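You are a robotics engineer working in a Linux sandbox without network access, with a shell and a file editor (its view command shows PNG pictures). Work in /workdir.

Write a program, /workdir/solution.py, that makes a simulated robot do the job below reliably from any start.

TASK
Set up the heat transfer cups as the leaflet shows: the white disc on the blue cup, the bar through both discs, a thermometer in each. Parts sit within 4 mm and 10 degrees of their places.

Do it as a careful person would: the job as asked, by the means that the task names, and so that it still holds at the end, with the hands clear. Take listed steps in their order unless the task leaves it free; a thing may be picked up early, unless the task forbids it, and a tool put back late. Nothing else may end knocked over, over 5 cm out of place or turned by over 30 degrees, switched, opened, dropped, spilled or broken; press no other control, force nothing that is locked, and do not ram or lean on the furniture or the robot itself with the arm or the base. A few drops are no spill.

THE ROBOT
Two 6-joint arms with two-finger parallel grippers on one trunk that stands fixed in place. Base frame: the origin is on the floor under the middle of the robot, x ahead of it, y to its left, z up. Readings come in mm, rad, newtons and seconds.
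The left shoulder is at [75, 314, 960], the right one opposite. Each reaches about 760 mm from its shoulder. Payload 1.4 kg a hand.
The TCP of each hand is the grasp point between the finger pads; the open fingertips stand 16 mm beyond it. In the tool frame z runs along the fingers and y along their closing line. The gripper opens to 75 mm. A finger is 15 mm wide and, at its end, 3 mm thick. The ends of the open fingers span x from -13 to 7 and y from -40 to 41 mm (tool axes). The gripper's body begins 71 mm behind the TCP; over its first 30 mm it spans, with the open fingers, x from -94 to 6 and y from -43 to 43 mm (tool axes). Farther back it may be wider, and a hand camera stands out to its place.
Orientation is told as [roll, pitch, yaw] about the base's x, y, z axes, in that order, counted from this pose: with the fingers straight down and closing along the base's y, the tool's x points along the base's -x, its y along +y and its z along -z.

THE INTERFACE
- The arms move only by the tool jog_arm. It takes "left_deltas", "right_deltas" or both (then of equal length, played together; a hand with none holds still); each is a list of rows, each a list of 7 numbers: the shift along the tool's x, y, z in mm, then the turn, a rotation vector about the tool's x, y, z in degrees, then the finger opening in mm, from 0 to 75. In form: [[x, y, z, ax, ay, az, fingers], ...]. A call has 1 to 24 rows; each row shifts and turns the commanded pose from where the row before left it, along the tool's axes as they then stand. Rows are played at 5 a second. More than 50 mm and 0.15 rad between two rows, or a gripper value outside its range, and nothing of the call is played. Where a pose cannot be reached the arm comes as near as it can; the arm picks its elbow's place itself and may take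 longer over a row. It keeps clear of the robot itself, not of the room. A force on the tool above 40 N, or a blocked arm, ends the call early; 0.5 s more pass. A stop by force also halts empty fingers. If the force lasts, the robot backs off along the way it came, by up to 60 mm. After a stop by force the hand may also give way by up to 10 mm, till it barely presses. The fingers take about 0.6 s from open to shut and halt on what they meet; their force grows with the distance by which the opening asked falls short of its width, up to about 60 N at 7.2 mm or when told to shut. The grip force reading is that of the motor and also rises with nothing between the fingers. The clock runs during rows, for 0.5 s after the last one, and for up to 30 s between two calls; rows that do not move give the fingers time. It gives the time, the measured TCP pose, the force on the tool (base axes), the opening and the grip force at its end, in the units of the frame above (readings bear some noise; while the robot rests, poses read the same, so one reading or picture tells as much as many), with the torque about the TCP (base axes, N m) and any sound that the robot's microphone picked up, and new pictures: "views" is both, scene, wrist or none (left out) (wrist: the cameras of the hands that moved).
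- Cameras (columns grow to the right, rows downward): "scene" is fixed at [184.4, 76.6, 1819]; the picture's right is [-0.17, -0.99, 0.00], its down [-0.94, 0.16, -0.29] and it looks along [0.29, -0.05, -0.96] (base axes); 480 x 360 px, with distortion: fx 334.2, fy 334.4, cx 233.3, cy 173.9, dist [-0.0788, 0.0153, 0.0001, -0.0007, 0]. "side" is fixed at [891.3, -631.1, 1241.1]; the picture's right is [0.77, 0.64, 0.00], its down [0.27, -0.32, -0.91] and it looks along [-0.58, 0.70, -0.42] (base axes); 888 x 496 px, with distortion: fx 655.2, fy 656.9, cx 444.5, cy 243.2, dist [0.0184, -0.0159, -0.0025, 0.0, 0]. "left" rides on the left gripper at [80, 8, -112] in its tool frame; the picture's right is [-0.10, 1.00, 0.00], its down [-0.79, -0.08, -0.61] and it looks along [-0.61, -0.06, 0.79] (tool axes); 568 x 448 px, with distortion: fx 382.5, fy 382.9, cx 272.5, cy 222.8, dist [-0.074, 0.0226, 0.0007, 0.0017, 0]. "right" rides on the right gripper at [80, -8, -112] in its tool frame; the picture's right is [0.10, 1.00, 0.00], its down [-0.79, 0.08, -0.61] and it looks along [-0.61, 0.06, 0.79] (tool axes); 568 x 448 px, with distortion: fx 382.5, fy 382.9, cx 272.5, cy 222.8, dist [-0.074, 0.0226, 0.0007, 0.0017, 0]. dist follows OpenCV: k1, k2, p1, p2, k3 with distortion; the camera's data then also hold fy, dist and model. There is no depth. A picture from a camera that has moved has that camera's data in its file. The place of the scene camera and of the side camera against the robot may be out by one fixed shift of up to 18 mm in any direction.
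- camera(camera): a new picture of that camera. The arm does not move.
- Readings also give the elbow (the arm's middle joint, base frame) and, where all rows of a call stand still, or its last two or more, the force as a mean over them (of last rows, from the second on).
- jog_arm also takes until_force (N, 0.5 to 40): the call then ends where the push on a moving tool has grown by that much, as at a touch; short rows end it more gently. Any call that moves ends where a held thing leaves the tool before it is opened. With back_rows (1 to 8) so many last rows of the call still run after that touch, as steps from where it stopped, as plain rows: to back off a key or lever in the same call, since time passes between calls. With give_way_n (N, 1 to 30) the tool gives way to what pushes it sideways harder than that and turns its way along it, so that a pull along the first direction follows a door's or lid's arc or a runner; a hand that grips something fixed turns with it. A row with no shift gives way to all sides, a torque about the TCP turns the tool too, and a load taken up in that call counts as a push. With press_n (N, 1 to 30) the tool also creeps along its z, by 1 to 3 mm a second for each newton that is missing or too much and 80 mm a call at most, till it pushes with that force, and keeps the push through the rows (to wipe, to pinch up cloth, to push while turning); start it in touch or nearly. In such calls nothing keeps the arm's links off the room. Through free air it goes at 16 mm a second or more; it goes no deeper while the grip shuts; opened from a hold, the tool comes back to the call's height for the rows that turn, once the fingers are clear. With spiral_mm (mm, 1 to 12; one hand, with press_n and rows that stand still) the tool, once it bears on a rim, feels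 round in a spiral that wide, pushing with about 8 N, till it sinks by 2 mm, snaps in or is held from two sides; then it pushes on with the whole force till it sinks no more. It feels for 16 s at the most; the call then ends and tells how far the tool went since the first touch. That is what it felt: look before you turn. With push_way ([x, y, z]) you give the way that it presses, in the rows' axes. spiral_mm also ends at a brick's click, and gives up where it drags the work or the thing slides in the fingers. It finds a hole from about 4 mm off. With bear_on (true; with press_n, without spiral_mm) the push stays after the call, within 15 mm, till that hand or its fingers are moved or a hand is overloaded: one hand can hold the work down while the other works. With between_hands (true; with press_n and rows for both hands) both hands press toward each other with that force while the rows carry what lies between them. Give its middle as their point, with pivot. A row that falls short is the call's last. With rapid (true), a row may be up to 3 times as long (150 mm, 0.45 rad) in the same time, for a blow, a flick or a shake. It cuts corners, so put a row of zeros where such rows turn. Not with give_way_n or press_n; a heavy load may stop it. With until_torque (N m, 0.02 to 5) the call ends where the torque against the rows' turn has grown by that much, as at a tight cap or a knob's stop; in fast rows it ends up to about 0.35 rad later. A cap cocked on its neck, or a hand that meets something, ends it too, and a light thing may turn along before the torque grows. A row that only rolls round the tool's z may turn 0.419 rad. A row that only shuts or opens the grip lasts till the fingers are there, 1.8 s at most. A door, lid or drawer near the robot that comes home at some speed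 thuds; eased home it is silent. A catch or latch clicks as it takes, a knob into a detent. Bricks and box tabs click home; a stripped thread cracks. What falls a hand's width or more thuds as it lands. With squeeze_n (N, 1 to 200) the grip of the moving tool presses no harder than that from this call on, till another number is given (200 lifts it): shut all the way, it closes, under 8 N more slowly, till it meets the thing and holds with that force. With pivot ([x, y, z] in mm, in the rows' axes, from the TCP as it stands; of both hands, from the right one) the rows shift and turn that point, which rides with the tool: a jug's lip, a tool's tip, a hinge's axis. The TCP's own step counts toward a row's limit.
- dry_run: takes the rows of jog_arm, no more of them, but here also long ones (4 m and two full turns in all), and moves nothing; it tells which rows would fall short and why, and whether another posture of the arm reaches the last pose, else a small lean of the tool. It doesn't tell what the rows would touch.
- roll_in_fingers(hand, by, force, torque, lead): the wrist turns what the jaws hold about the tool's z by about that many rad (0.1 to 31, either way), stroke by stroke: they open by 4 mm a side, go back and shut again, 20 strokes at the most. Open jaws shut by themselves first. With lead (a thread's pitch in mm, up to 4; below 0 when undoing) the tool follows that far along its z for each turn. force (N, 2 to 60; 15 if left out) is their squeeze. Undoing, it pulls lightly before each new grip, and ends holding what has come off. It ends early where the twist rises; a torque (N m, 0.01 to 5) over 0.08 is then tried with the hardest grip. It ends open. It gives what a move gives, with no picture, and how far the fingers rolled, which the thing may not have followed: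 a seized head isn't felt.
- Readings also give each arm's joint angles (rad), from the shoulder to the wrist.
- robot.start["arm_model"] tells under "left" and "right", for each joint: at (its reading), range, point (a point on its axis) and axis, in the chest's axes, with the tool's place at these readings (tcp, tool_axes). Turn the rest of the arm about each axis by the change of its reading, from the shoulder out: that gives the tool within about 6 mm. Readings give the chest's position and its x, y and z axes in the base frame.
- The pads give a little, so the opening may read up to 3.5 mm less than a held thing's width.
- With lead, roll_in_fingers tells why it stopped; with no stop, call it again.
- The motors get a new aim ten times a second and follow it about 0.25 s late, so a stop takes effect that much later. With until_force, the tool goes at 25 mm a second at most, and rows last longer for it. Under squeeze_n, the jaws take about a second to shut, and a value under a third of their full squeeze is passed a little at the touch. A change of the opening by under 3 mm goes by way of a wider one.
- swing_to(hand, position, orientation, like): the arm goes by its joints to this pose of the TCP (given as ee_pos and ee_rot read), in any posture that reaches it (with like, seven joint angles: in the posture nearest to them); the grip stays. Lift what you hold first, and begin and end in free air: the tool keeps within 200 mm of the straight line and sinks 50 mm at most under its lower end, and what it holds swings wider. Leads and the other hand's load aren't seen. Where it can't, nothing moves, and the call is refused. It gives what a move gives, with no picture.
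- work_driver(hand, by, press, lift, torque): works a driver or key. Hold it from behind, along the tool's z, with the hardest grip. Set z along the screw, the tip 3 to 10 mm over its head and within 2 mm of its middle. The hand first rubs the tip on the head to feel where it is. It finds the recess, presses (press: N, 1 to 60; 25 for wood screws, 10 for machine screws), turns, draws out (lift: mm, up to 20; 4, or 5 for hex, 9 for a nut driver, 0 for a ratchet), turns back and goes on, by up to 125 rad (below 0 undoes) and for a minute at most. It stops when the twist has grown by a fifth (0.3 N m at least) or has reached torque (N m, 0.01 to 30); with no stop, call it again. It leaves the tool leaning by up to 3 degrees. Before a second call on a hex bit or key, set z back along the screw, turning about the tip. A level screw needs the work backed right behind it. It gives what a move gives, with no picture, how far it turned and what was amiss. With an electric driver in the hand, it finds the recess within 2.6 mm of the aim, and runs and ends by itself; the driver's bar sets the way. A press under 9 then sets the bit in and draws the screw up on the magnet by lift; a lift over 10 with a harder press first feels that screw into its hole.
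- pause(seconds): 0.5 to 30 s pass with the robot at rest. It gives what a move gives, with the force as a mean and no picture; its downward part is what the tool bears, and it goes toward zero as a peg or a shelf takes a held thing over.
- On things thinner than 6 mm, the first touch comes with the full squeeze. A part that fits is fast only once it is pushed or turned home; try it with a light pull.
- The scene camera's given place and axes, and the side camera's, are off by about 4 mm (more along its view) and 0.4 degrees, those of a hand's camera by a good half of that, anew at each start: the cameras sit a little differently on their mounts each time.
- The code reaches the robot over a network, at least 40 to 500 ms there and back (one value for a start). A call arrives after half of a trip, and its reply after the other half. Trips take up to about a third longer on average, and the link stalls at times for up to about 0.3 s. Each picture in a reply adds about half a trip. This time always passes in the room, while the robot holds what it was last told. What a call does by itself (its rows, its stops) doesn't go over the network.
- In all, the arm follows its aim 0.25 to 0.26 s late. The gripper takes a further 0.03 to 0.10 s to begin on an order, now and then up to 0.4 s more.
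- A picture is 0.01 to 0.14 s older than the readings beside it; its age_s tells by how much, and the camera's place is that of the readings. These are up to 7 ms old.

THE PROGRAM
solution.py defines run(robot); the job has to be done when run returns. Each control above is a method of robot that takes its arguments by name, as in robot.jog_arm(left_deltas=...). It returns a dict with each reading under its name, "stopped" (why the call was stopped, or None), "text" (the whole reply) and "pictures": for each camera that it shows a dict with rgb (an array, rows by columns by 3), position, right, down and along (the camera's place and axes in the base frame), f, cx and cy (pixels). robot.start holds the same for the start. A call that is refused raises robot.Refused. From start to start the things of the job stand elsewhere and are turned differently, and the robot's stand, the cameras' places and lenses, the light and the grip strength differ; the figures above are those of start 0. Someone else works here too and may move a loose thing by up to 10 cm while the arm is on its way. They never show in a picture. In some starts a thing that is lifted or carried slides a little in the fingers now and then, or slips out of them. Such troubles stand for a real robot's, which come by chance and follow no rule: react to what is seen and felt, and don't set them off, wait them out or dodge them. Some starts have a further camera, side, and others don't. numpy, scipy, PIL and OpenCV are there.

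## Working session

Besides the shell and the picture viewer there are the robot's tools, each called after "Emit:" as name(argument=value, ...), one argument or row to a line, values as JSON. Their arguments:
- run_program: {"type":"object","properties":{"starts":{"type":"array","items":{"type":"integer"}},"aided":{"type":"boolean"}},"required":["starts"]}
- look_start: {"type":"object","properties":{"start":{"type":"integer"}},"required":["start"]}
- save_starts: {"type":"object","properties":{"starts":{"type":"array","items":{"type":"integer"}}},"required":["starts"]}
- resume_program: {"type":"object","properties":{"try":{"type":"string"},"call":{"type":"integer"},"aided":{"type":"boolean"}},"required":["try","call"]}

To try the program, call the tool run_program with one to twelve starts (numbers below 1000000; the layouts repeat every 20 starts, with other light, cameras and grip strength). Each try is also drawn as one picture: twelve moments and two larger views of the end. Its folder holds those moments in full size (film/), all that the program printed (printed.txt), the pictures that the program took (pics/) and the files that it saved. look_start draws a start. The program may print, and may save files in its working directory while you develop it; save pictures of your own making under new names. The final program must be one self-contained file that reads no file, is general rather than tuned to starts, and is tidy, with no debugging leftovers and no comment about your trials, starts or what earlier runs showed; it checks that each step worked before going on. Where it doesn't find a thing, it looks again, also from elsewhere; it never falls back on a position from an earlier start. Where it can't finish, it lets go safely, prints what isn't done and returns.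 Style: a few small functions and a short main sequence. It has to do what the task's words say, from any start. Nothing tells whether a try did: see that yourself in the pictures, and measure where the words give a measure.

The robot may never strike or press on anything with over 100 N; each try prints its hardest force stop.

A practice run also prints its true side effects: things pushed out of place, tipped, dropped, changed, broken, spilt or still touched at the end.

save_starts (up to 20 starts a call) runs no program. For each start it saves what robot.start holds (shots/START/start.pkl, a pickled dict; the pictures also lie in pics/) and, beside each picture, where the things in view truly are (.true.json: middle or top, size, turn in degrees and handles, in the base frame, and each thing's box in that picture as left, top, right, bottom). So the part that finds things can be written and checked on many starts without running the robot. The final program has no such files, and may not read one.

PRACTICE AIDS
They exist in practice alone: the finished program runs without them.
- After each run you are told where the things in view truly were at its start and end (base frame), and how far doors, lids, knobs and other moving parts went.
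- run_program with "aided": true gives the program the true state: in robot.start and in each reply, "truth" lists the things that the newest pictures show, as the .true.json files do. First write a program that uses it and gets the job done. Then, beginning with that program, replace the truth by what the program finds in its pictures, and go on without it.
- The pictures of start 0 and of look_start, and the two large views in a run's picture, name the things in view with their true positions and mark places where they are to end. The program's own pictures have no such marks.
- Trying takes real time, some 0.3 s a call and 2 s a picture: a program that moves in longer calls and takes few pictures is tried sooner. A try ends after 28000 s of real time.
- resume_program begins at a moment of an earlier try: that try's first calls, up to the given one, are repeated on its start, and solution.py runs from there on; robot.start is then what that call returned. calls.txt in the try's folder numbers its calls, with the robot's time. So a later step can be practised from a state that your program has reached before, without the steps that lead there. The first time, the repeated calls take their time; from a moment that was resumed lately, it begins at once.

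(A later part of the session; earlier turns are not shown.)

```bash
cd /workdir; cat src/k_hands.py src/m_main.py
```

```text
# ---------------------------------------------------------------- taking a part

def home_in(arm, goal, tolerance):
    """Glides the tool to a pose, and again while it rests too far off."""
    for _ in range(4):
        arm.glide(goal, step=5, rest=2)
        if np.linalg.norm((goal - arm.pose())[:3, 3] * (1, 1, 0.5)) < tolerance:
            return


def holds(arm, part):
    return HOLDS[part.kind][2] < arm.opening < HOLDS[part.kind][3]


def take_hold(bench, arm, part):
    """Shuts the fingers, which centre the part and square it up."""
    arm.relax()
    arm.fingers(0)
    dev("grip", arm, part)
    if not holds(arm, part):
        back_off(arm, part)
        raise Trouble("the fingers missed the %s" % part.kind)
    held, middle = inv(arm.pose()) @ part.pose(), HOLDS[part.kind][0] * Z
    axis = held[:3, 0 if part.kind == "bar" else 2]
    turn = rot(np.cross(axis, unit(axis * (1, 0, 1)))) @ held[:3, :3]
    held = pose(turn, apply(held, middle[None])[0] * (1, 0, 1) - turn @ middle)
    bench.world.settle(part, arm, arm.pose() @ held, spread((1.5, 0.7, 1.5), (1, 2.5, 1.5)), pose(turn.T, middle))
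    if part.kind == "bar":
        bench.world.loosen(part, spread(0, (5, 0, 0)), pose(place=middle))
    bench.seats.pop(part, None)
    arm.load = part


def back_off(arm, part):
    """Opens the fingers and draws them back."""
    arm.load = None
    arm.fingers(open_width(part.kind))
    arm.glide(arm.pose() @ pose(place=-STANDOFF * Z), step=6)


def has_moved(thing, former):
    change = inv(former) @ thing.pose()
    return np.linalg.norm(change[:3, 3]) > 12 or np.linalg.norm(rotvec(change)) > 15 * DEG


def reach_for(bench, arm, part, grip):
    """Brings the open fingers round a part, after a last look at it."""
    bench.make_way(arm, part)
    arm.fingers(open_width(part.kind))
    back = pose(place=-STANDOFF * Z)
    arm.travel(inverse(arm.side, part.pose() @ grip @ back))
    near = {thing: thing.pose() for thing in bench.around(part.point(), 110)}
    for _ in range(3):
        if part not in look(bench, arm, list(near))[1] or bench.missing or any(map(has_moved, near, near.values())):
            raise Trouble("the %s or a neighbour is not where it was" % part.kind)
        if np.linalg.norm((part.pose() @ grip @ back - arm.pose())[:3, 3]) < 6:
            break
        arm.glide(part.pose() @ grip @ back)
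    home_in(arm, part.pose() @ grip @ pose(place=-24 * Z), 2.5)
    home_in(arm, part.pose() @ grip, 1.8)


def pick_up(bench, arm, part, grip):
    """Takes a part from where it stands."""
    reach_for(bench, arm, part, grip)
    if has_toppled(part.pose()) and part.kind == "thermometer":
        arm.sink(np.eye(4), 4, False)
    lifts = shifted(arm.pose(), np.outer(rise_of(part) + np.arange(15, -4, -3), Z))
    if not arm.reaches(lifts).any():
        back_off(arm, part)
        raise Trouble("the %s cannot be lifted clear" % part.kind)
    take_hold(bench, arm, part)
    arm.glide(lifts[arm.reaches(lifts).argmax()], step=5)
    see_load(bench, arm, part)


def see_load(bench, arm, part):
    """Checks that a part is still held, and sees how it lies in the fingers and what is near it."""
    if not holds(arm, part):
        raise Trouble("the %s has slipped out of the fingers" % part.kind)
    bench.world.loosen(part, spread((0.7, 0.1, 0.7), (0.2, 1, 0.2)), pose(part.local[:3, :3].T, HOLDS[part.kind][0] * Z))
    look(bench, arm, bench.around(part.point(), 135))


def hand_over(bench, giver, part, seat):
    """Passes a part to the other hand, which has the better way to its seat."""
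    taker = bench.other(giver)
    taker.park()
    giver.travel(inverse(giver.side, choose_offer(bench, giver, part, seat) @ inv(part.local)))
    giver.relax()
    see_load(bench, giver, part)
    facing = bearing(giver, part.point())
    seen = part in inspect(bench, taker, part, lambda azimuth: 6 * np.cos(azimuth - facing) ** 4)[1]
    cost, grip = second_grip(bench, giver, part, seat, part.pose())
    dev("second", seen, cost, np.arccos(-grip[2, 2]) / DEG, part.point())
    if not seen or cost > 30:
        raise Trouble("the %s cannot be passed on" % part.kind)
    reach_for(bench, taker, part, grip)
    take_hold(bench, taker, part)
    back_off(giver, part)


# ---------------------------------------------------------------- putting a part in

# For each part: how many side views it needs, the doubt and the miss that it allows (mm), and the lever of its turn.
CARE = {"sleeve": (0, 1.0, 1.2, 3), "white cup": (0, 0.8, 1.0, 3), "blue cup": (0, 0.8, 1.0, 3), "white disc": (1, 0.6, 0.8, 20),
        "black disc": (1, 0.6, 0.8, 20), "bar": (2, 0.7, 0.7, LEG), "thermometer": (2, 0.7, 0.7, 3)}
ASIDES = [(0, 0, 0), (0, 0, 0), (1.2, 0, 0), (-0.6, 1, 0), (-0.6, -1, 0)]


def miss_of(part, seat):
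    return part.point() - seat.pose()[:3, 3]


def well_in(part, seat):
    return miss_of(part, seat)[2] < seat.depth - 15


def doubt_of(bench, part, seat):
    return max(bench.world.doubt(part, *opening) for opening in seat.openings)


def over_mouth(arm, part, seat, height, aside):
    """The part's pose from which the shoulder alone lowers it by height into the middle of its opening."""
    angles = inverse(arm.side, shifted(seat.pose(seat.depth - 1.5), aside) @ inv(part.local))
    if not slack(angles - arm.offsets) > 0:
        raise Trouble("the %s's place is out of reach" % part.kind)
    angles[1] += (height + 1.5) / arm.rates(part.local)[2, 1]
    return forward(arm.side, angles) @ part.local


def glance(bench, part):
    """Each hand that is near a part looks at it from where it is; tells whether one of them saw it."""
    hands = [arm for arm in bench.arms if np.linalg.norm(arm.camera.point() - part.point()) < 450]
    return any([part in look(bench, arm, bench.around(part.point(), 135))[1] for arm in hands])


def watch(bench, arm, part, seat, bearings):
    """Lets the other hand see a held part's foot and its opening from a new side, if it can get there."""
    helper, ahead = bench.other(arm), leaving_room(arm, part, seat.pose() @ inv(part.local))
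    points = [thing.point(point) + z * Z for thing, point in seat.openings for z in (2, 12, 30)]
    view = vantage(bench, helper, points, 190, 35 * DEG, [part, seat.base],
                   lambda azimuth: sum(6 * np.cos(azimuth - old) ** 4 + 30 * np.cos(azimuth - old) ** 100 for old in bearings[-2:]),
                   np.concatenate([bench.world.solids(but=[helper]), *ahead]))
    if view is not None and np.abs(view - helper.angles()).max() > 3 * DEG:
        helper.travel(view)
        bearings.append(bearing(helper, points[0]))
        look(bench, helper, bench.around(points[0], 135))


def line_up(bench, arm, part, seat, attempt):
    """Brings a held part's foot just over its opening, as both hands' cameras see it."""
    views, doubt, tolerance, lever = CARE[part.kind]
    weights, aside = np.array([1, 1, 1, 25, 25, lever]), ASIDES[attempt]
    arm.rise(max(seat.depth + 10 - miss_of(part, seat)[2], 0))
    arm.glide(over_mouth(arm, part, seat, 11, aside) @ inv(part.local), step=5)
    arm.relax()
    see_load(bench, arm, part)
    bearings = [] if part.kind in PLAY else [bearing(arm, part.point())]
    for turn in range(5):
        for count in range(2 if turn else 4):
            if (turn == 0 and count < max(views, attempt > 0)) or doubt_of(bench, part, seat) > doubt:
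                watch(bench, arm, part, seat, bearings)
        if doubt_of(bench, part, seat) > 3 * doubt or bench.missing:
            raise Trouble("the %s and its place cannot be seen well" % part.kind)
        if turn == 4 or not arm.trim(over_mouth(arm, part, seat, 5.5, aside), part.local, weights, tolerance * 1.3 ** turn, 6):
            return
        glance(bench, part)


def lower(arm, part, seat, height):
    """Lets a part down to just over a height in its seat, into the mouth by the shoulder alone; tells whether it got there."""
    miss = miss_of(part, seat)
    wanted = miss[2]
    while height + 3 < miss[2] < wanted + 9.5:
        astray, sunk = np.linalg.norm(miss[:2]), seat.depth - miss[2]
        if astray > (15 if sunk > 4 else 7):
            break
        held_up = sunk > -1.5 and miss[2] > wanted + (6 if sunk > 4 else 3.2)
        if held_up or sunk < 4:
            wanted = min(wanted, miss[2]) - 3
            arm.sink(part.local, miss[2] - wanted, held_up)
        else:
            wanted = min(wanted, miss[2]) - np.clip(min(wanted - height - 1.5, sunk, 20 - 6 * astray), 1.5, 12)
            arm.glide(seat.pose(wanted) @ inv(part.local), step=4, rest=2, free=wanted > 3)
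        miss = miss_of(part, seat)
        dev("lower", arm, part, seat, wanted)
    return miss[2] < height + 4.5


def let_go(bench, arm, part, seat):
    """Eases a part to the middle of its seat, so that nothing is left pushed aside, and opens the fingers."""
    for _ in range(2):
        if np.linalg.norm(miss_of(part, seat)[:2]) > 1.2:
            arm.glide(seat.pose(max(miss_of(part, seat)[2], 1.5)) @ inv(part.local), step=5, rest=2, free=False)
            dev("lower", arm, part, seat, 1.5)
    arm.relax()
    height = max(miss_of(part, seat)[2], 0)
    bench.world.settle(part, seat.base, shifted(part.pose(), -0.8 * height * Z),
                       spread((1.2, 1.2, 1.5 + height / 3), (2.5, 2.5, 2)), level_axes(part.kind, part.pose()))
    back_off(arm, part)


def put_in(bench, arm, part, seat):
    """Lets a part that is held over its seat down into it and lets go; what is well in is never pulled out again."""
    for attempt in range(len(ASIDES)):
        line_up(bench, arm, part, seat, attempt)
        if not seat.facing and part.kind != "bar":
            seat.spin += yaw_of(inv(seat.pose()) @ part.pose())
        dev("hover", bench, arm, part, seat)
        if seat.depth > 50 and lower(arm, part, seat, 32):
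            glance(bench, part)
            bench.reseat()
            dev("hover", bench, arm, part, seat)
        if lower(arm, part, seat, 0) or well_in(part, seat):
            return let_go(bench, arm, part, seat)
        arm.relax()
        bench.reseat()
    raise Trouble("the %s does not go in" % part.kind)


def in_place(part, seat):
    miss, turn = inv(seat.pose()) @ part.pose(), 6 * DEG if seat.facing else np.pi
    sideways = np.linalg.norm(apply(miss, MIDDLES[part.kind][None])[0, :2])
    return sideways < 3.5 and abs(miss[2, 3]) < 2.5 and tilt_of(miss) < 3.5 * DEG and abs(yaw_of(miss)) <= turn


def check_seat(bench, arm, part, seat):
    """Notes a part that was let go as seated, once pictures show that it is all the way down."""
    seen, tried = [glance(bench, part)], []
    dev("placed", bench, part, seat)
    while not (any(seen) and in_place(part, seat)):
        if len(tried) == 2:
            return
        tried.append(bearing(arm, part.point()))
        seen.append(part in inspect(bench, arm, part, unlike(tried))[1])
        dev("placed", bench, part, seat)
    bench.seats[part] = seat
    bench.reseat()


# ---------------------------------------------------------------- getting each step done

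def put_down(bench, arm, part, place):
    """Lowers a held part onto the table in this pose and lets go."""
    arm.glide(shifted(place, 8 * Z) @ inv(part.local), step=5)
    arm.glide(shifted(place, -2 * Z) @ inv(part.local), step=3, free=False)
    arm.relax()
    bench.world.settle(part, None, place, standing(4, 4), level_axes(part.kind, place))
    back_off(arm, part)


def deliver(bench, arm, part, seat):
    """Carries a held part to a seat or stop and leaves it there."""
    if not np.isfinite(choose_spin(bench, arm, part, seat)):
        raise Trouble("the %s cannot be brought to its place" % part.kind)
    bench.other(arm).park()
    arm.travel(inverse(arm.side, seat.pose(seat.depth + HOVER) @ inv(part.local)))
    see_load(bench, arm, part)
    if seat.depth:
        put_in(bench, arm, part, seat)
        check_seat(bench, arm, part, seat)
    else:
        put_down(bench, arm, part, seat.pose())


def set_aside(bench, arm):
    """Stands a held part in the handiest empty place; one that was found lying may be laid down again."""
    part = arm.load
    stops = standing_stops(bench, part) + (lying_stops(bench, part) if part in bench.fallen else [])
    if not stops:
        raise Trouble("there is no room for the %s" % part.kind)
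    deliver(bench, arm, part, min(stops, key=lambda stop: choose_spin(bench, arm, part, stop) + 30 * has_toppled(stop.posture)))


def lay_down(bench, arm):
    """The last resort: lowers a held part until it touches something, and lets go."""
    part = arm.load
    for _ in range(60):
        height = arm.pose()[2, 3]
        arm.glide(shifted(arm.pose(), -12 * Z), step=4, free=False)
        if arm.pose()[2, 3] > height - 4:
            break
    bench.world.settle(part, None, part.pose(), standing(20, 10))
    back_off(arm, part)


def succeeds(bench, action, *arguments):
    try:
        action(*arguments)
    except (Trouble, bench.robot.Refused) as trouble:
        dev("trouble", trouble)
        return False
    return True


def take_stock(bench, target):
    """Notes a part that has left the fingers, frees one that sticks in a seat, and finds again whatever has gone from its place."""
    for arm in [arm for arm in bench.arms if arm.load]:
        arm.play(rest=1)
        part, slipped = arm.load, not holds(arm, arm.load)
        for seat in bench.racks + [target]:
            if seat and seat.depth and np.linalg.norm(miss_of(part, seat)[:2]) < 8 and (slipped or well_in(part, seat)):
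                let_go(bench, arm, part, seat)
                check_seat(bench, arm, part, seat)
                break
        if slipped and part not in bench.seats:
            bench.lose(part)
            arm.load = None
            arm.fingers(75)
    survey(bench)


def fit_part(bench, part, seat):
    """Gets a part into its seat, if need be by way of a stop and with several tries."""
    spurned, target, failures, troubles = [], seat, 0, []
    for _ in range(12):
        try:
            take_stock(bench, target)
            if bench.seats.get(part) is seat:
                return
            if part.parent not in bench.arms:
                locate(bench, part)
                arm, grip, target = plan_move(bench, part, seat, spurned)
                spurned.append((arm, (part.pose() @ grip)[:3, 2]))
                pick_up(bench, arm, part, grip)
                failures = 0
            if failures < 2:
                if not target:
                    hand_over(bench, part.parent, part, seat)
                    target = seat
                deliver(bench, part.parent, part, target)
                spurned.clear()
            else:
                set_aside(bench, part.parent)
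        except (Trouble, bench.robot.Refused) as trouble:
            dev("trouble", trouble)
            failures += 1
            troubles.append(str(trouble))
            if troubles.count(str(trouble)) > 3:
                raise
    raise Trouble("the %s could not be fitted" % part.kind)


# ---------------------------------------------------------------- the job

def steps_of(bench):
    """The leaflet's steps as (part, seat); the cold side is the holder's -x, the hot side its +x."""
    sleeves = sorted(bench.find("sleeve"), key=lambda sleeve: (inv(bench.holder.pose()) @ sleeve.pose())[0, 3])
    cups, discs = bench.find("white cup", "blue cup"), bench.find("black disc", "white disc")
    right = BASES[bench.nearest_arm(bench.find("block")[0].point()).side]
    sides = sorted((0, 1), key=lambda i: -np.linalg.norm(bench.holder.point(WELLS[i]) - right))
    thermometers = sorted(bench.find("thermometer"), key=lambda thing: np.linalg.norm(thing.point() - right))
    return ([(sleeves[i], Seat([(bench.holder, WELLS[i])], 14)) for i in sides]
            + [(cups[i], Seat([(sleeves[i], 60 * Z)], 54)) for i in sides]
            + [(discs[i], Seat([(cups[i], 75 * Z)], 7.6, (bench.holder, np.pi * i))) for i in sides]
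            + [(bench.find("bar")[0], Seat([(disc, SLOT) for disc in discs], CUP_FLOOR))]
            + [(thermometer, Seat([(discs[i], HOLE)], CUP_FLOOR)) for thermometer, i in zip(thermometers, sides)])


def clear_hands(bench):
    """Puts down whatever is still held and takes both hands away."""
    for arm in bench.arms:
        for action in (set_aside, lay_down):
            if arm.load:
                succeeds(bench, action, bench, arm)
        if not succeeds(bench, arm.park):
            succeeds(bench, arm.park)


def run(robot):
    bench = Bench(robot)
    try:
        get_bearings(bench)
        for part, seat in steps_of(bench):
            fit_part(bench, part, seat)
    except (Trouble, robot.Refused) as trouble:
        left = [part.kind for part in bench.things[4:] if part not in bench.seats or part.root() is not bench.holder]
        print("Not finished: %s. Not in place: %s." % (trouble, ", ".join(left)))
    clear_hands(bench)
```

```bash
cd /workdir; cat src/h_arm.py src/i_look.py
```

```text
# ---------------------------------------------------------------- moving an arm

FRICTION = np.array([0.22, 1.25, 0.85, 0.58, 0.5, 0.58]) * DEG
JITTER = np.array([0.08, 0.12, 0.15, 0.13, 0.15, 0.15]) * DEG
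STRETCHED = 0.7
WIGGLE = np.vstack([1.3 * circle(Z, 1, 1), np.zeros(3)])
JOINT_SETS = np.indices((2,) * 6).reshape(6, -1).T[1:]
PARKING = {side: inverse(side, pose(hand_turn(sign * 80 * DEG, 15 * DEG), (110, sign * 585, 1040))) for side, sign in zip(SIDES, (1, -1))}


class Arm(Hand):
    """Moves an arm by its joints and learns how far each trails its command in either direction."""

    def __init__(self, world, robot, side):
        super().__init__(world, side, np.full(6, 2.2 * DEG))
        self.world, self.robot, self.reply = world, robot, robot.start
        self.joints = self.command = read_joints(robot.start, side)
        self.lags, self.grip, self.load = np.array([-FRICTION, FRICTION]), 75.0, None
        mount = inv(self.pose()) @ camera_pose(robot.start["pictures"][side])
        self.camera = Frame(world, self, mount, spread(1.7, 0.25))

    def read(self, reply):
        joints = read_joints(reply, self.side)
        travel = np.abs(joints - self.joints)
        drift = 0.12 * np.linalg.norm(travel) + 0.003 * np.minimum(travel / DEG, 1)
        self.world.loosen(self, np.sqrt(drift) * DEG)
        self.reply, self.joints, self.opening = reply, joints, max(reply[self.side + "_opening"], 0)

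    def play(self, commands=(), rest=3, **options):
        """Sends joint commands as rows, followed by rows that stand still."""
        stops = np.array([self.command, *commands])
        steps = inv(forward(self.side, stops[:-1])) @ forward(self.side, stops[1:]) if len(commands) else []
        counts = [1 + int(max(np.linalg.norm(step[:3, 3]) / 44, np.linalg.norm(rotvec(step)) / 0.125)) for step in steps]
        aims = np.vstack([stops[:1]] + [np.linspace(a, b, n + 1)[1:] for a, b, n in zip(stops, stops[1:], counts)] + [stops[-1:]] * rest)
        for first in range(0, len(aims) - 1, 24):
            tools = forward(self.side, aims[first:first + 25])
            steps = inv(tools[:-1]) @ tools[1:]
            rows = np.c_[steps[:, :3, 3], rotvec(steps) / DEG, np.full(len(steps), self.grip)]
            self.read(self.robot.jog_arm(**{self.side + "_deltas": rows.tolist()}, **options))
            self.command = aims[first + len(rows)]
            if self.reply["stopped"] or "as far as the arm can" in self.reply["text"]:
                self.command = self.joints
                raise Trouble("the %s arm stopped: %s" % (self.side, self.reply["stopped"] or "out of reach"))

    def follow(self, path, rest=3, free=True):
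        """Follows true joint angles, leading each joint by its friction; free: nothing is touched."""
        lag, at, way, commands = self.command - self.joints, self.joints, np.zeros(6), []
        for goal in np.array(path) - self.offsets:
            moves = np.abs(goal - at) > 0.07 * DEG
            way, at = np.where(moves, np.sign(goal - at), way), np.where(moves, goal, at)
            lag = np.where(moves, np.where(way > 0, self.lags[1], self.lags[0]), lag)
            commands.append(at + lag)
        self.play(commands, rest)
        if free and self.joints[2] > STRETCHED:
            error = np.abs(way) * np.clip(at - self.joints, -DEG, DEG)
            self.lags = self.lags + error * np.where([way < 0, way > 0], 0.6, 0.3)

    def reaches(self, tools):
        return slack(inverse(self.side, tools) - self.offsets) > 0.025

    def glide(self, goal, step=10, rest=3, free=True):
        """Moves the tool along a straight line."""
        offset = inv(self.pose()) @ goal
        count = 2 + int(max(np.linalg.norm(offset[:3, 3]), 250 * np.linalg.norm(rotvec(offset))) / step)
        tools = between(self.pose(), goal, count)
        if not self.reaches(tools).all():
            raise Trouble("a place is out of the %s arm's reach" % self.side)
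        self.follow(inverse(self.side, tools), rest, free)

    def rates(self, frame):
        """The twist that each joint gives to a frame on the tool, in that frame's axes."""
        return adjoint(inv(self.pose() @ frame)) @ joint_twists(self.side, self.angles())

    def trim(self, goal, frame, weights, tolerance, tries):
        """Corrects the pose of a frame on the tool; as joints stick and slip, as few as possible are turned.

        An error along the shoulder's own arc counts little. Gives the number of corrections."""
        for count in range(tries):
            offset, rates = inv(self.pose() @ frame) @ goal, self.rates(frame)
            arc, upward = unit(weights * rates[:, 1]), np.where(rates[2] < -20, -1, 1)
            metric = (np.eye(6) - 0.72 * np.outer(arc, arc)) * weights
            rates, miss = metric @ rates, metric @ np.r_[offset[:3, 3], rotvec(offset)]
            dev("trim", self, miss)
            if np.linalg.norm(miss) < tolerance:
                return count
            sets = rates * JOINT_SETS[:, None]
            turns = np.linalg.solve(sets.swapaxes(1, 2) @ sets + 150 * np.eye(6), (miss @ sets)[..., None])[..., 0]
            best = np.argmin(((turns @ rates.T - miss) ** 2).sum(1) + 0.6 * ((sets * JITTER) ** 2).sum((1, 2)))
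            end, run_up = self.angles() + turns[best], 0.6 * DEG * upward * JOINT_SETS[best]
            self.follow([end + run_up, end + run_up, end + run_up / 2, end], rest=1)
        return tries

    def sink(self, frame, depth, wiggle):
        """Lowers a frame on the tool by the shoulder alone; if asked, other joints wiggle it meanwhile."""
        rates = (self.pose() @ frame)[:3, :3] @ self.rates(frame)[:3]
        turns = (WIGGLE if wiggle else WIGGLE[-1:]) @ np.linalg.pinv(rates * (1, 0, 1, 1, 0, 0), 0.15).T
        self.follow(self.angles() + turns - np.eye(6)[1] * depth / rates[2, 1], rest=2, free=False)

    def rise(self, height):
        """Lifts the tool straight up or, at the end of its reach, by the shoulder alone."""
        goal = shifted(self.pose(), height * Z)
        if self.reaches(between(self.pose(), goal, 4)).all():
            self.glide(goal, step=4, free=False)
        else:
            self.sink(np.eye(4), -height, False)

    def relax(self):
        """Commands each joint to where it is, so that it neither pushes nor is about to slip."""
        self.play([self.joints + self.lags.mean(0)], rest=0)

    def balls(self):
        load = apply(self.load.local, skin(SHAPES[self.load.kind])) if self.load else ()
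        return balls_of(self.side, self.opening, load)

    def travel(self, goal):
        """Goes round all obstacles to these joint angles; a load is first lifted off what it touches."""
        solids, balls = self.world.solids(but=[self, self.load]), self.balls()
        if self.load and clearance(self.side, self.angles(), balls[balls[:, 4] == 0], solids) < 7:
            self.rise(26)
        for load in (self.load, self.load, None):
            path = find_path(self.side, self.angles(), goal, balls, solids, load, self.world.rng)
            if path is not None:
                return self.follow(path, rest=4)
        raise Trouble("no free way for the %s arm" % self.side)

    def park(self):
        if np.abs(self.angles() - PARKING[self.side]).max() > 0.2:
            self.travel(PARKING[self.side])

    def fingers(self, opening, squeeze=30):
        self.grip = float(min(opening, 75))
        self.play(rest=6, squeeze_n=squeeze)

    def picture(self):
        self.play(rest=1, views="wrist")
        picture = Picture(self.reply["pictures"][self.side], self.camera)
        picture.cover(moved_solids(self.pose(), hand_solids(self.opening)))
        return picture


# ---------------------------------------------------------------- looking

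SIGHT = np.array([-0.47, 0, 0.883])
VIEWS = np.array([(azimuth * DEG, dip * DEG, scale) for azimuth in range(0, 360, 12) for dip in (15, 27, 39, 51, 63, 75)
                  for scale in (1, 1.2, 1.5, 1.9, 2.3)])
SWEEP = [(450, 250), (450, -250), (300, 0), (600, 0), (280, 420), (280, -380), (620, 380), (650, -330), (480, 560), (480, -540)]

KIT = ("leaflet", "holder", "stand", "block", "blue cup", "white disc", "black disc", "sleeve", "sleeve", "white cup",
       "bar", "thermometer", "thermometer")
PLAY = {"bar": spread((0.7, 0.7, 0.3), (1.5, 0.2, 0.7)), "thermometer": spread((0.6, 0.6, 0.4), (1.8, 1.8, 0))}


class Seat:
    """Where a part goes: depth mm down openings, each a thing and a point on it; facing: a frame and a turn."""

    def __init__(self, openings, depth, facing=None, posture=np.eye(4)):
        self.openings, self.depth, self.facing, self.posture, self.spin = openings, depth, facing, posture, 0.0
        self.base = openings[0][0]

    def pose(self, height=0.0):
        points = np.array([thing.point(point) for thing, point in self.openings])
        along = points[-1] - points[0]
        yaw = yaw_of(self.facing[0].pose()) + self.facing[1] if self.facing else np.arctan2(along[1], along[0])
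        return upright(*points.mean(0) + (height - self.depth) * Z, yaw) @ self.posture @ upright(0, 0, 0, self.spin)


class Bench:
    """The robot and what it knows of the kit."""

    def __init__(self, robot):
        self.robot, self.world = robot, World()
        self.arms = [Arm(self.world, robot, side) for side in SIDES]
        self.scene = Frame(self.world, None, camera_pose(robot.start["pictures"]["scene"]), spread(9, 0.4))
        self.table = Frame(self.world, None, upright(0, 0, TABLE), np.zeros(6))
        self.things = [Frame(self.world, None, NOWHERE, np.zeros(6), kind) for kind in KIT]
        self.holder, stand, block = self.find("holder", "stand", "block")
        self.racks = [Seat([(stand, (x, 0, HEIGHTS["stand"])) for x in (-LEG, LEG)], HEIGHTS["stand"] - RACK_FLOOR)]
        self.racks += [Seat([(block, (0, y, HEIGHTS["block"]))], HEIGHTS["block"] - RACK_FLOOR) for y in (BLOCK_HOLE, -BLOCK_HOLE)]
        self.seats = dict(zip(self.find("bar", "thermometer"), self.racks))
        self.missing, self.fallen, self.turned, self.places, self.overviews = set(), set(), set(), [], []
        self.reseat()

    def find(self, *kinds):
        return [thing for kind in kinds for thing in self.things if thing.kind == kind]

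    def other(self, arm):
        return self.arms[1 - self.arms.index(arm)]

    def make_way(self, arm, thing):
        """Parks the other arm, unless it holds out this thing."""
        if thing.parent is not self.other(arm):
            self.other(arm).park()

    def nearest_arm(self, point):
        return min(self.arms, key=lambda arm: np.linalg.norm(point - BASES[arm.side]))

    def around(self, point, radius):
        return [thing for thing in self.things if thing.kind != "leaflet" and np.linalg.norm((thing.point() - point)[:2]) < radius]

    def lose(self, part):
        """Notes that a part has fallen; it may no longer be upright."""
        self.world.settle(part, None, part.pose(), np.zeros(6))
        self.seats.pop(part, None)
        self.missing.add(part)
        self.fallen.update([part] if part.kind in LYING else [])

    def reseat(self):
        """Takes each seated part to be somewhere within its play again, as any touch may shift it."""
        self.world.loosen(self.holder, standing(0.3, 0.1))
        for part, seat in self.seats.items():
            place = upright(*seat.pose()[:3, 3], yaw_of(part.pose() if seat.facing else seat.pose()))
            play = PLAY.get(part.kind, spread((0.6, 0.6, 0.15), (0.3, 0.3, 2 * bool(seat.facing))))
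            self.world.settle(part, seat.base, place, play, pose(place=0.7 * seat.depth * Z))


def vantage(bench, arm, points, span, dip, past=(), cost=lambda azimuth: 0, solids=None):
    """Joint angles from which the hand camera sees the points, about span mm off and dip steep; None if there are none."""
    azimuths, dips, scales = VIEWS.T
    turns = hand_turn(azimuths, np.arccos(-SIGHT[0]) - dips)
    eyes = np.mean(points, axis=0) - span * scales[:, None] * (turns @ SIGHT)
    angles = inverse(arm.side, pose(turns, eyes - turns @ arm.camera.local[:3, 3]))
    costs = strain(angles - arm.offsets) + ((dips - dip) / (22 * DEG)) ** 2 + 3 * (scales - 1) + cost(azimuths)
    fit = np.isfinite(costs)
    angles, eyes, costs = angles[fit], eyes[fit], costs[fit]
    gaps = clearance(arm.side, angles, arm.balls(), bench.world.solids(but=[arm]) if solids is None else solids)
    costs += np.where(gaps > 24, short_of(gaps, 55, 15), np.inf) + 0.3 * np.abs(angles - arm.angles()).sum(1)
    costs += 12 * hidden(np.array(points), eyes[:, None], bench.world.solids(but=[arm, *past])).mean(1)
    return angles[costs.argmin()] if np.isfinite(costs).any() else None


def bearing(arm, point):
    """The direction in which a hand's camera sees a point."""
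    sight = point - arm.camera.point()
    return np.arctan2(sight[1], sight[0])


def unlike(bearings):
    """A cost for looking again from one of these directions."""
    return lambda azimuth: sum(4 * np.cos((azimuth - old) / 2) ** 16 for old in bearings)


def find_slot(bench, picture, disc):
    """Turns a disc's model until its slot and hole lie on those in the picture."""
    relative = inv(picture.camera.pose()) @ disc.pose()
    edges = np.vstack([rows for part in SHAPES[disc.kind][2:] for rows in part.edges(1000 * Z, 2.0)])
    angles, scores = np.arange(0, 360, 6) * DEG, []
    for angle in angles:
        pixels, normals = picture.outline(moved_edges(relative @ upright(0, 0, 0, angle), edges))
        inner, outer = (cv2.remap(picture.rgb, (pixels + k * normals)[None].astype(np.float32), None, cv2.INTER_LINEAR) for k in (2, -2))
        scores.append(np.tanh(np.log((outer.sum(2) + 9) / (inner.sum(2) + 9)) / 0.25).mean())
    best, scores = np.argmax(scores), np.array(scores)
    rival = scores[np.abs(wrap(angles - angles[best])) > 35 * DEG].max()
    dev("slot", disc, angles[best], scores[best], rival)
    if scores[best] < rival + 0.04:
        return False
    if disc not in bench.turned or abs(wrap(angles[best])) > 10 * DEG:
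        bench.world.turn(disc, upright(0, 0, 0, angles[best]))
        bench.world.loosen(disc, spread(0, (0, 0, 5)))
        bench.turned.add(disc)
    return True


def look(bench, arm, things):
    """Fits things to a new picture of a hand's camera, and notes those that are gone; gives the picture and those that fit."""
    world, picture, seen = bench.world, arm.picture(), []
    dev("before", bench, picture, things)
    for root in sorted({thing.root() for thing in things}, key=bench.things.index):
        found = world.see(picture, world.family(root))
        if found:
            bench.missing.discard(root)
        elif root.parent is None and len(Match(world, picture, [root]).visible_edges()[0]) > 70:
            bench.missing.add(root)
            dev("missing", root.kind)
        if found and "disc" in root.kind and root.parent is None:
            found = world.see(picture, found) if find_slot(bench, picture, root) else []
        seen += found
    dev("picture", bench, picture)
    return picture, seen


def inspect(bench, arm, thing, cost=lambda azimuth: 0):
    """Takes a hand to see a thing and its neighbours."""
    height = HEIGHTS[thing.kind]
    points = [thing.point(share * height * Z) for share in (0.3, 0.6, 1)]
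    bench.make_way(arm, thing)
    view = vantage(bench, arm, points, 210 + 0.5 * height, (35 if points[2][2] > TABLE + 100 else 55) * DEG, [thing, thing.parent], cost)
    if view is None:
        raise Trouble("the %s hand finds no place from which to see the %s" % (arm.side, thing.kind))
    arm.travel(view)
    return look(bench, arm, bench.around(thing.point(), 170))


def overview(bench):
    """A picture of the scene camera with the arms out of the way."""
    for arm in bench.arms:
        arm.park()
    picture = Picture(bench.robot.camera(camera="scene")["pictures"]["scene"], bench.scene)
    picture.cover(bench.world.solids())
    bench.overviews.append(picture.rgb)
    return picture


def sweep(bench, places, span):
    """Yields those of the places on the table that a hand can see from above, each with its picture."""
    tried = []
    for place in places:
        point = bench.table.point((*place, 0))
        arm = bench.nearest_arm(point)
        bench.other(arm).park()
        view = vantage(bench, arm, [point], span, 60 * DEG, cost=unlike([old for there, old in tried if there is place]))
        if view is not None:
            arm.travel(view)
            tried.append((place, bearing(arm, point)))
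            picture = look(bench, arm, bench.around(point, 250))[0]
            picture.cover(bench.world.solids(but=[arm]))
            yield place, picture


def find_standing(bench, things):
    """Finds things with the scene camera and, failing that, with the hands' cameras."""
    for _, picture in chain([(None, overview(bench))], sweep(bench, SWEEP, 420)):
        bench.missing -= {thing for thing in things if thing in bench.missing and spot(bench.world, picture, thing)}
        dev("picture", bench, picture)
        if not bench.missing.intersection(things):
            return


def find_mouth(bench, arm, cup):
    """Sees a fallen cup or sleeve end on, to tell which way its mouth points."""
    heading, tried = np.arctan2(cup.pose()[1, 2], cup.pose()[0, 2]), []
    for _ in range(3):
        picture, seen = inspect(bench, arm, cup, lambda azimuth: 25 * np.sin(azimuth - heading) ** 2 + 5 * unlike(tried)(azimuth))
        if cup in seen and face_mouth(bench.world, picture, cup):
            return
        tried.append(bearing(arm, cup.point()))


def find_fallen(bench, part):
    """Finds a part that has fallen, first where the scene camera shows something new."""
    twice = [place for place in odd_places(overview(bench), bench.overviews[0]) for _ in range(2)]
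    for place, picture in sweep(bench, twice + SWEEP, 330):
        found = seek(bench.world, picture, part, place)
        dev("picture", bench, picture)
        if found:
            if part.kind not in PLAY:
                find_mouth(bench, picture.camera.parent, part)
            return bench.missing.discard(part)


def survey(bench):
    """Finds the missing things."""
    missing = [thing for thing in bench.things if thing in bench.missing]
    for thing in missing:
        thing.parent, thing.local = None, NOWHERE @ upright(0, 0, 0, yaw_of(thing.pose()))
    if set(missing) - bench.fallen:
        find_standing(bench, [thing for thing in missing if thing not in bench.fallen])
    for thing in missing:
        if thing in bench.missing and thing.kind in LYING:
            bench.fallen.add(thing)
            find_fallen(bench, thing)
        if thing in bench.missing:
            raise Trouble("the %s is nowhere to be seen" % thing.kind)


def locate(bench, thing, arm=None):
    """Sees a thing from near by; where it is not found, it is looked for anew."""
    tried = []
    for _ in range(5):
        bench.reseat()
        hand = arm or bench.nearest_arm(thing.point())
        picture, seen = inspect(bench, hand, thing, unlike(tried))
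        if thing in seen and not bench.missing:
            return picture
        tried.append(bearing(hand, thing.point()))
        if len(tried) % 2 == 0 and thing.root() not in seen:
            bench.missing.add(thing.root())
        if len(tried) == 4 and thing not in seen and thing.kind in HOLDS:
            bench.lose(thing)
        survey(bench)
    raise Trouble("the %s is not recognised" % thing.kind)


def read_label(bench):
    """Sees the holder with both hands, and turns its model so that the red label is at -y; tells whether that worked."""
    holder, votes = bench.holder, []
    faces = [np.array([(x, y, 13) for x in np.linspace(-100, 100, 41)]) for y in (-49, 49)]
    for arm in 2 * bench.arms:
        picture, seen = inspect(bench, arm, holder, lambda azimuth: (1 + len(votes)) * np.cos(azimuth - yaw_of(holder.pose())) ** 2)
        if holder not in seen:
            picture = locate(bench, holder, arm)
        eye = (inv(holder.pose()) @ arm.camera.pose())[:3, 3]
        points = apply(holder.pose(), faces[int(eye[1] > 0)])
        colours = picture.colours(points[~hidden(points, arm.camera.point(), bench.world.solids(but=[arm, holder]))])
        plain = len(colours) > 8 and abs(eye[1]) > 49 + 0.15 * np.linalg.norm(eye)
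        red = plain and np.mean(colours[:, 0] > 2.4 * colours[:, 1]) > 0.25
        dev("label", eye, colours)
        votes.append(plain * (1 + red) * (1 if red == (eye[1] < 0) else -1))
        if len(votes) > 1 and sum(votes):
            bench.world.turn(holder, upright(0, 0, 0, np.pi * (sum(votes) < 0)))
            return True
    return False


def get_bearings(bench):
    """Finds the kit and gauges both arms against the holder; begins anew if the holder was moved meanwhile."""
    memory = bench.world.memory()
    for _ in range(3):
        bench.world.recall(memory)
        bench.missing, bench.turned = set(bench.things) - set(bench.seats), set()
        survey(bench)
        before = inv(bench.scene.pose()) @ bench.holder.pose()
        labelled = read_label(bench)
        bench.missing.add(bench.holder)
        survey(bench)
        change = inv(before) @ inv(bench.scene.pose()) @ bench.holder.pose()
        dev("change", change[:3, 3], yaw_of(change) / DEG)
        if labelled and np.linalg.norm(change[:2, 3]) < 7 and abs(change[1, 0]) < 3 * DEG:
            bench.places = [thing.point() for thing in bench.things[1:-3]]
            return
    raise Trouble("the holder's place and label cannot be made out")
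```

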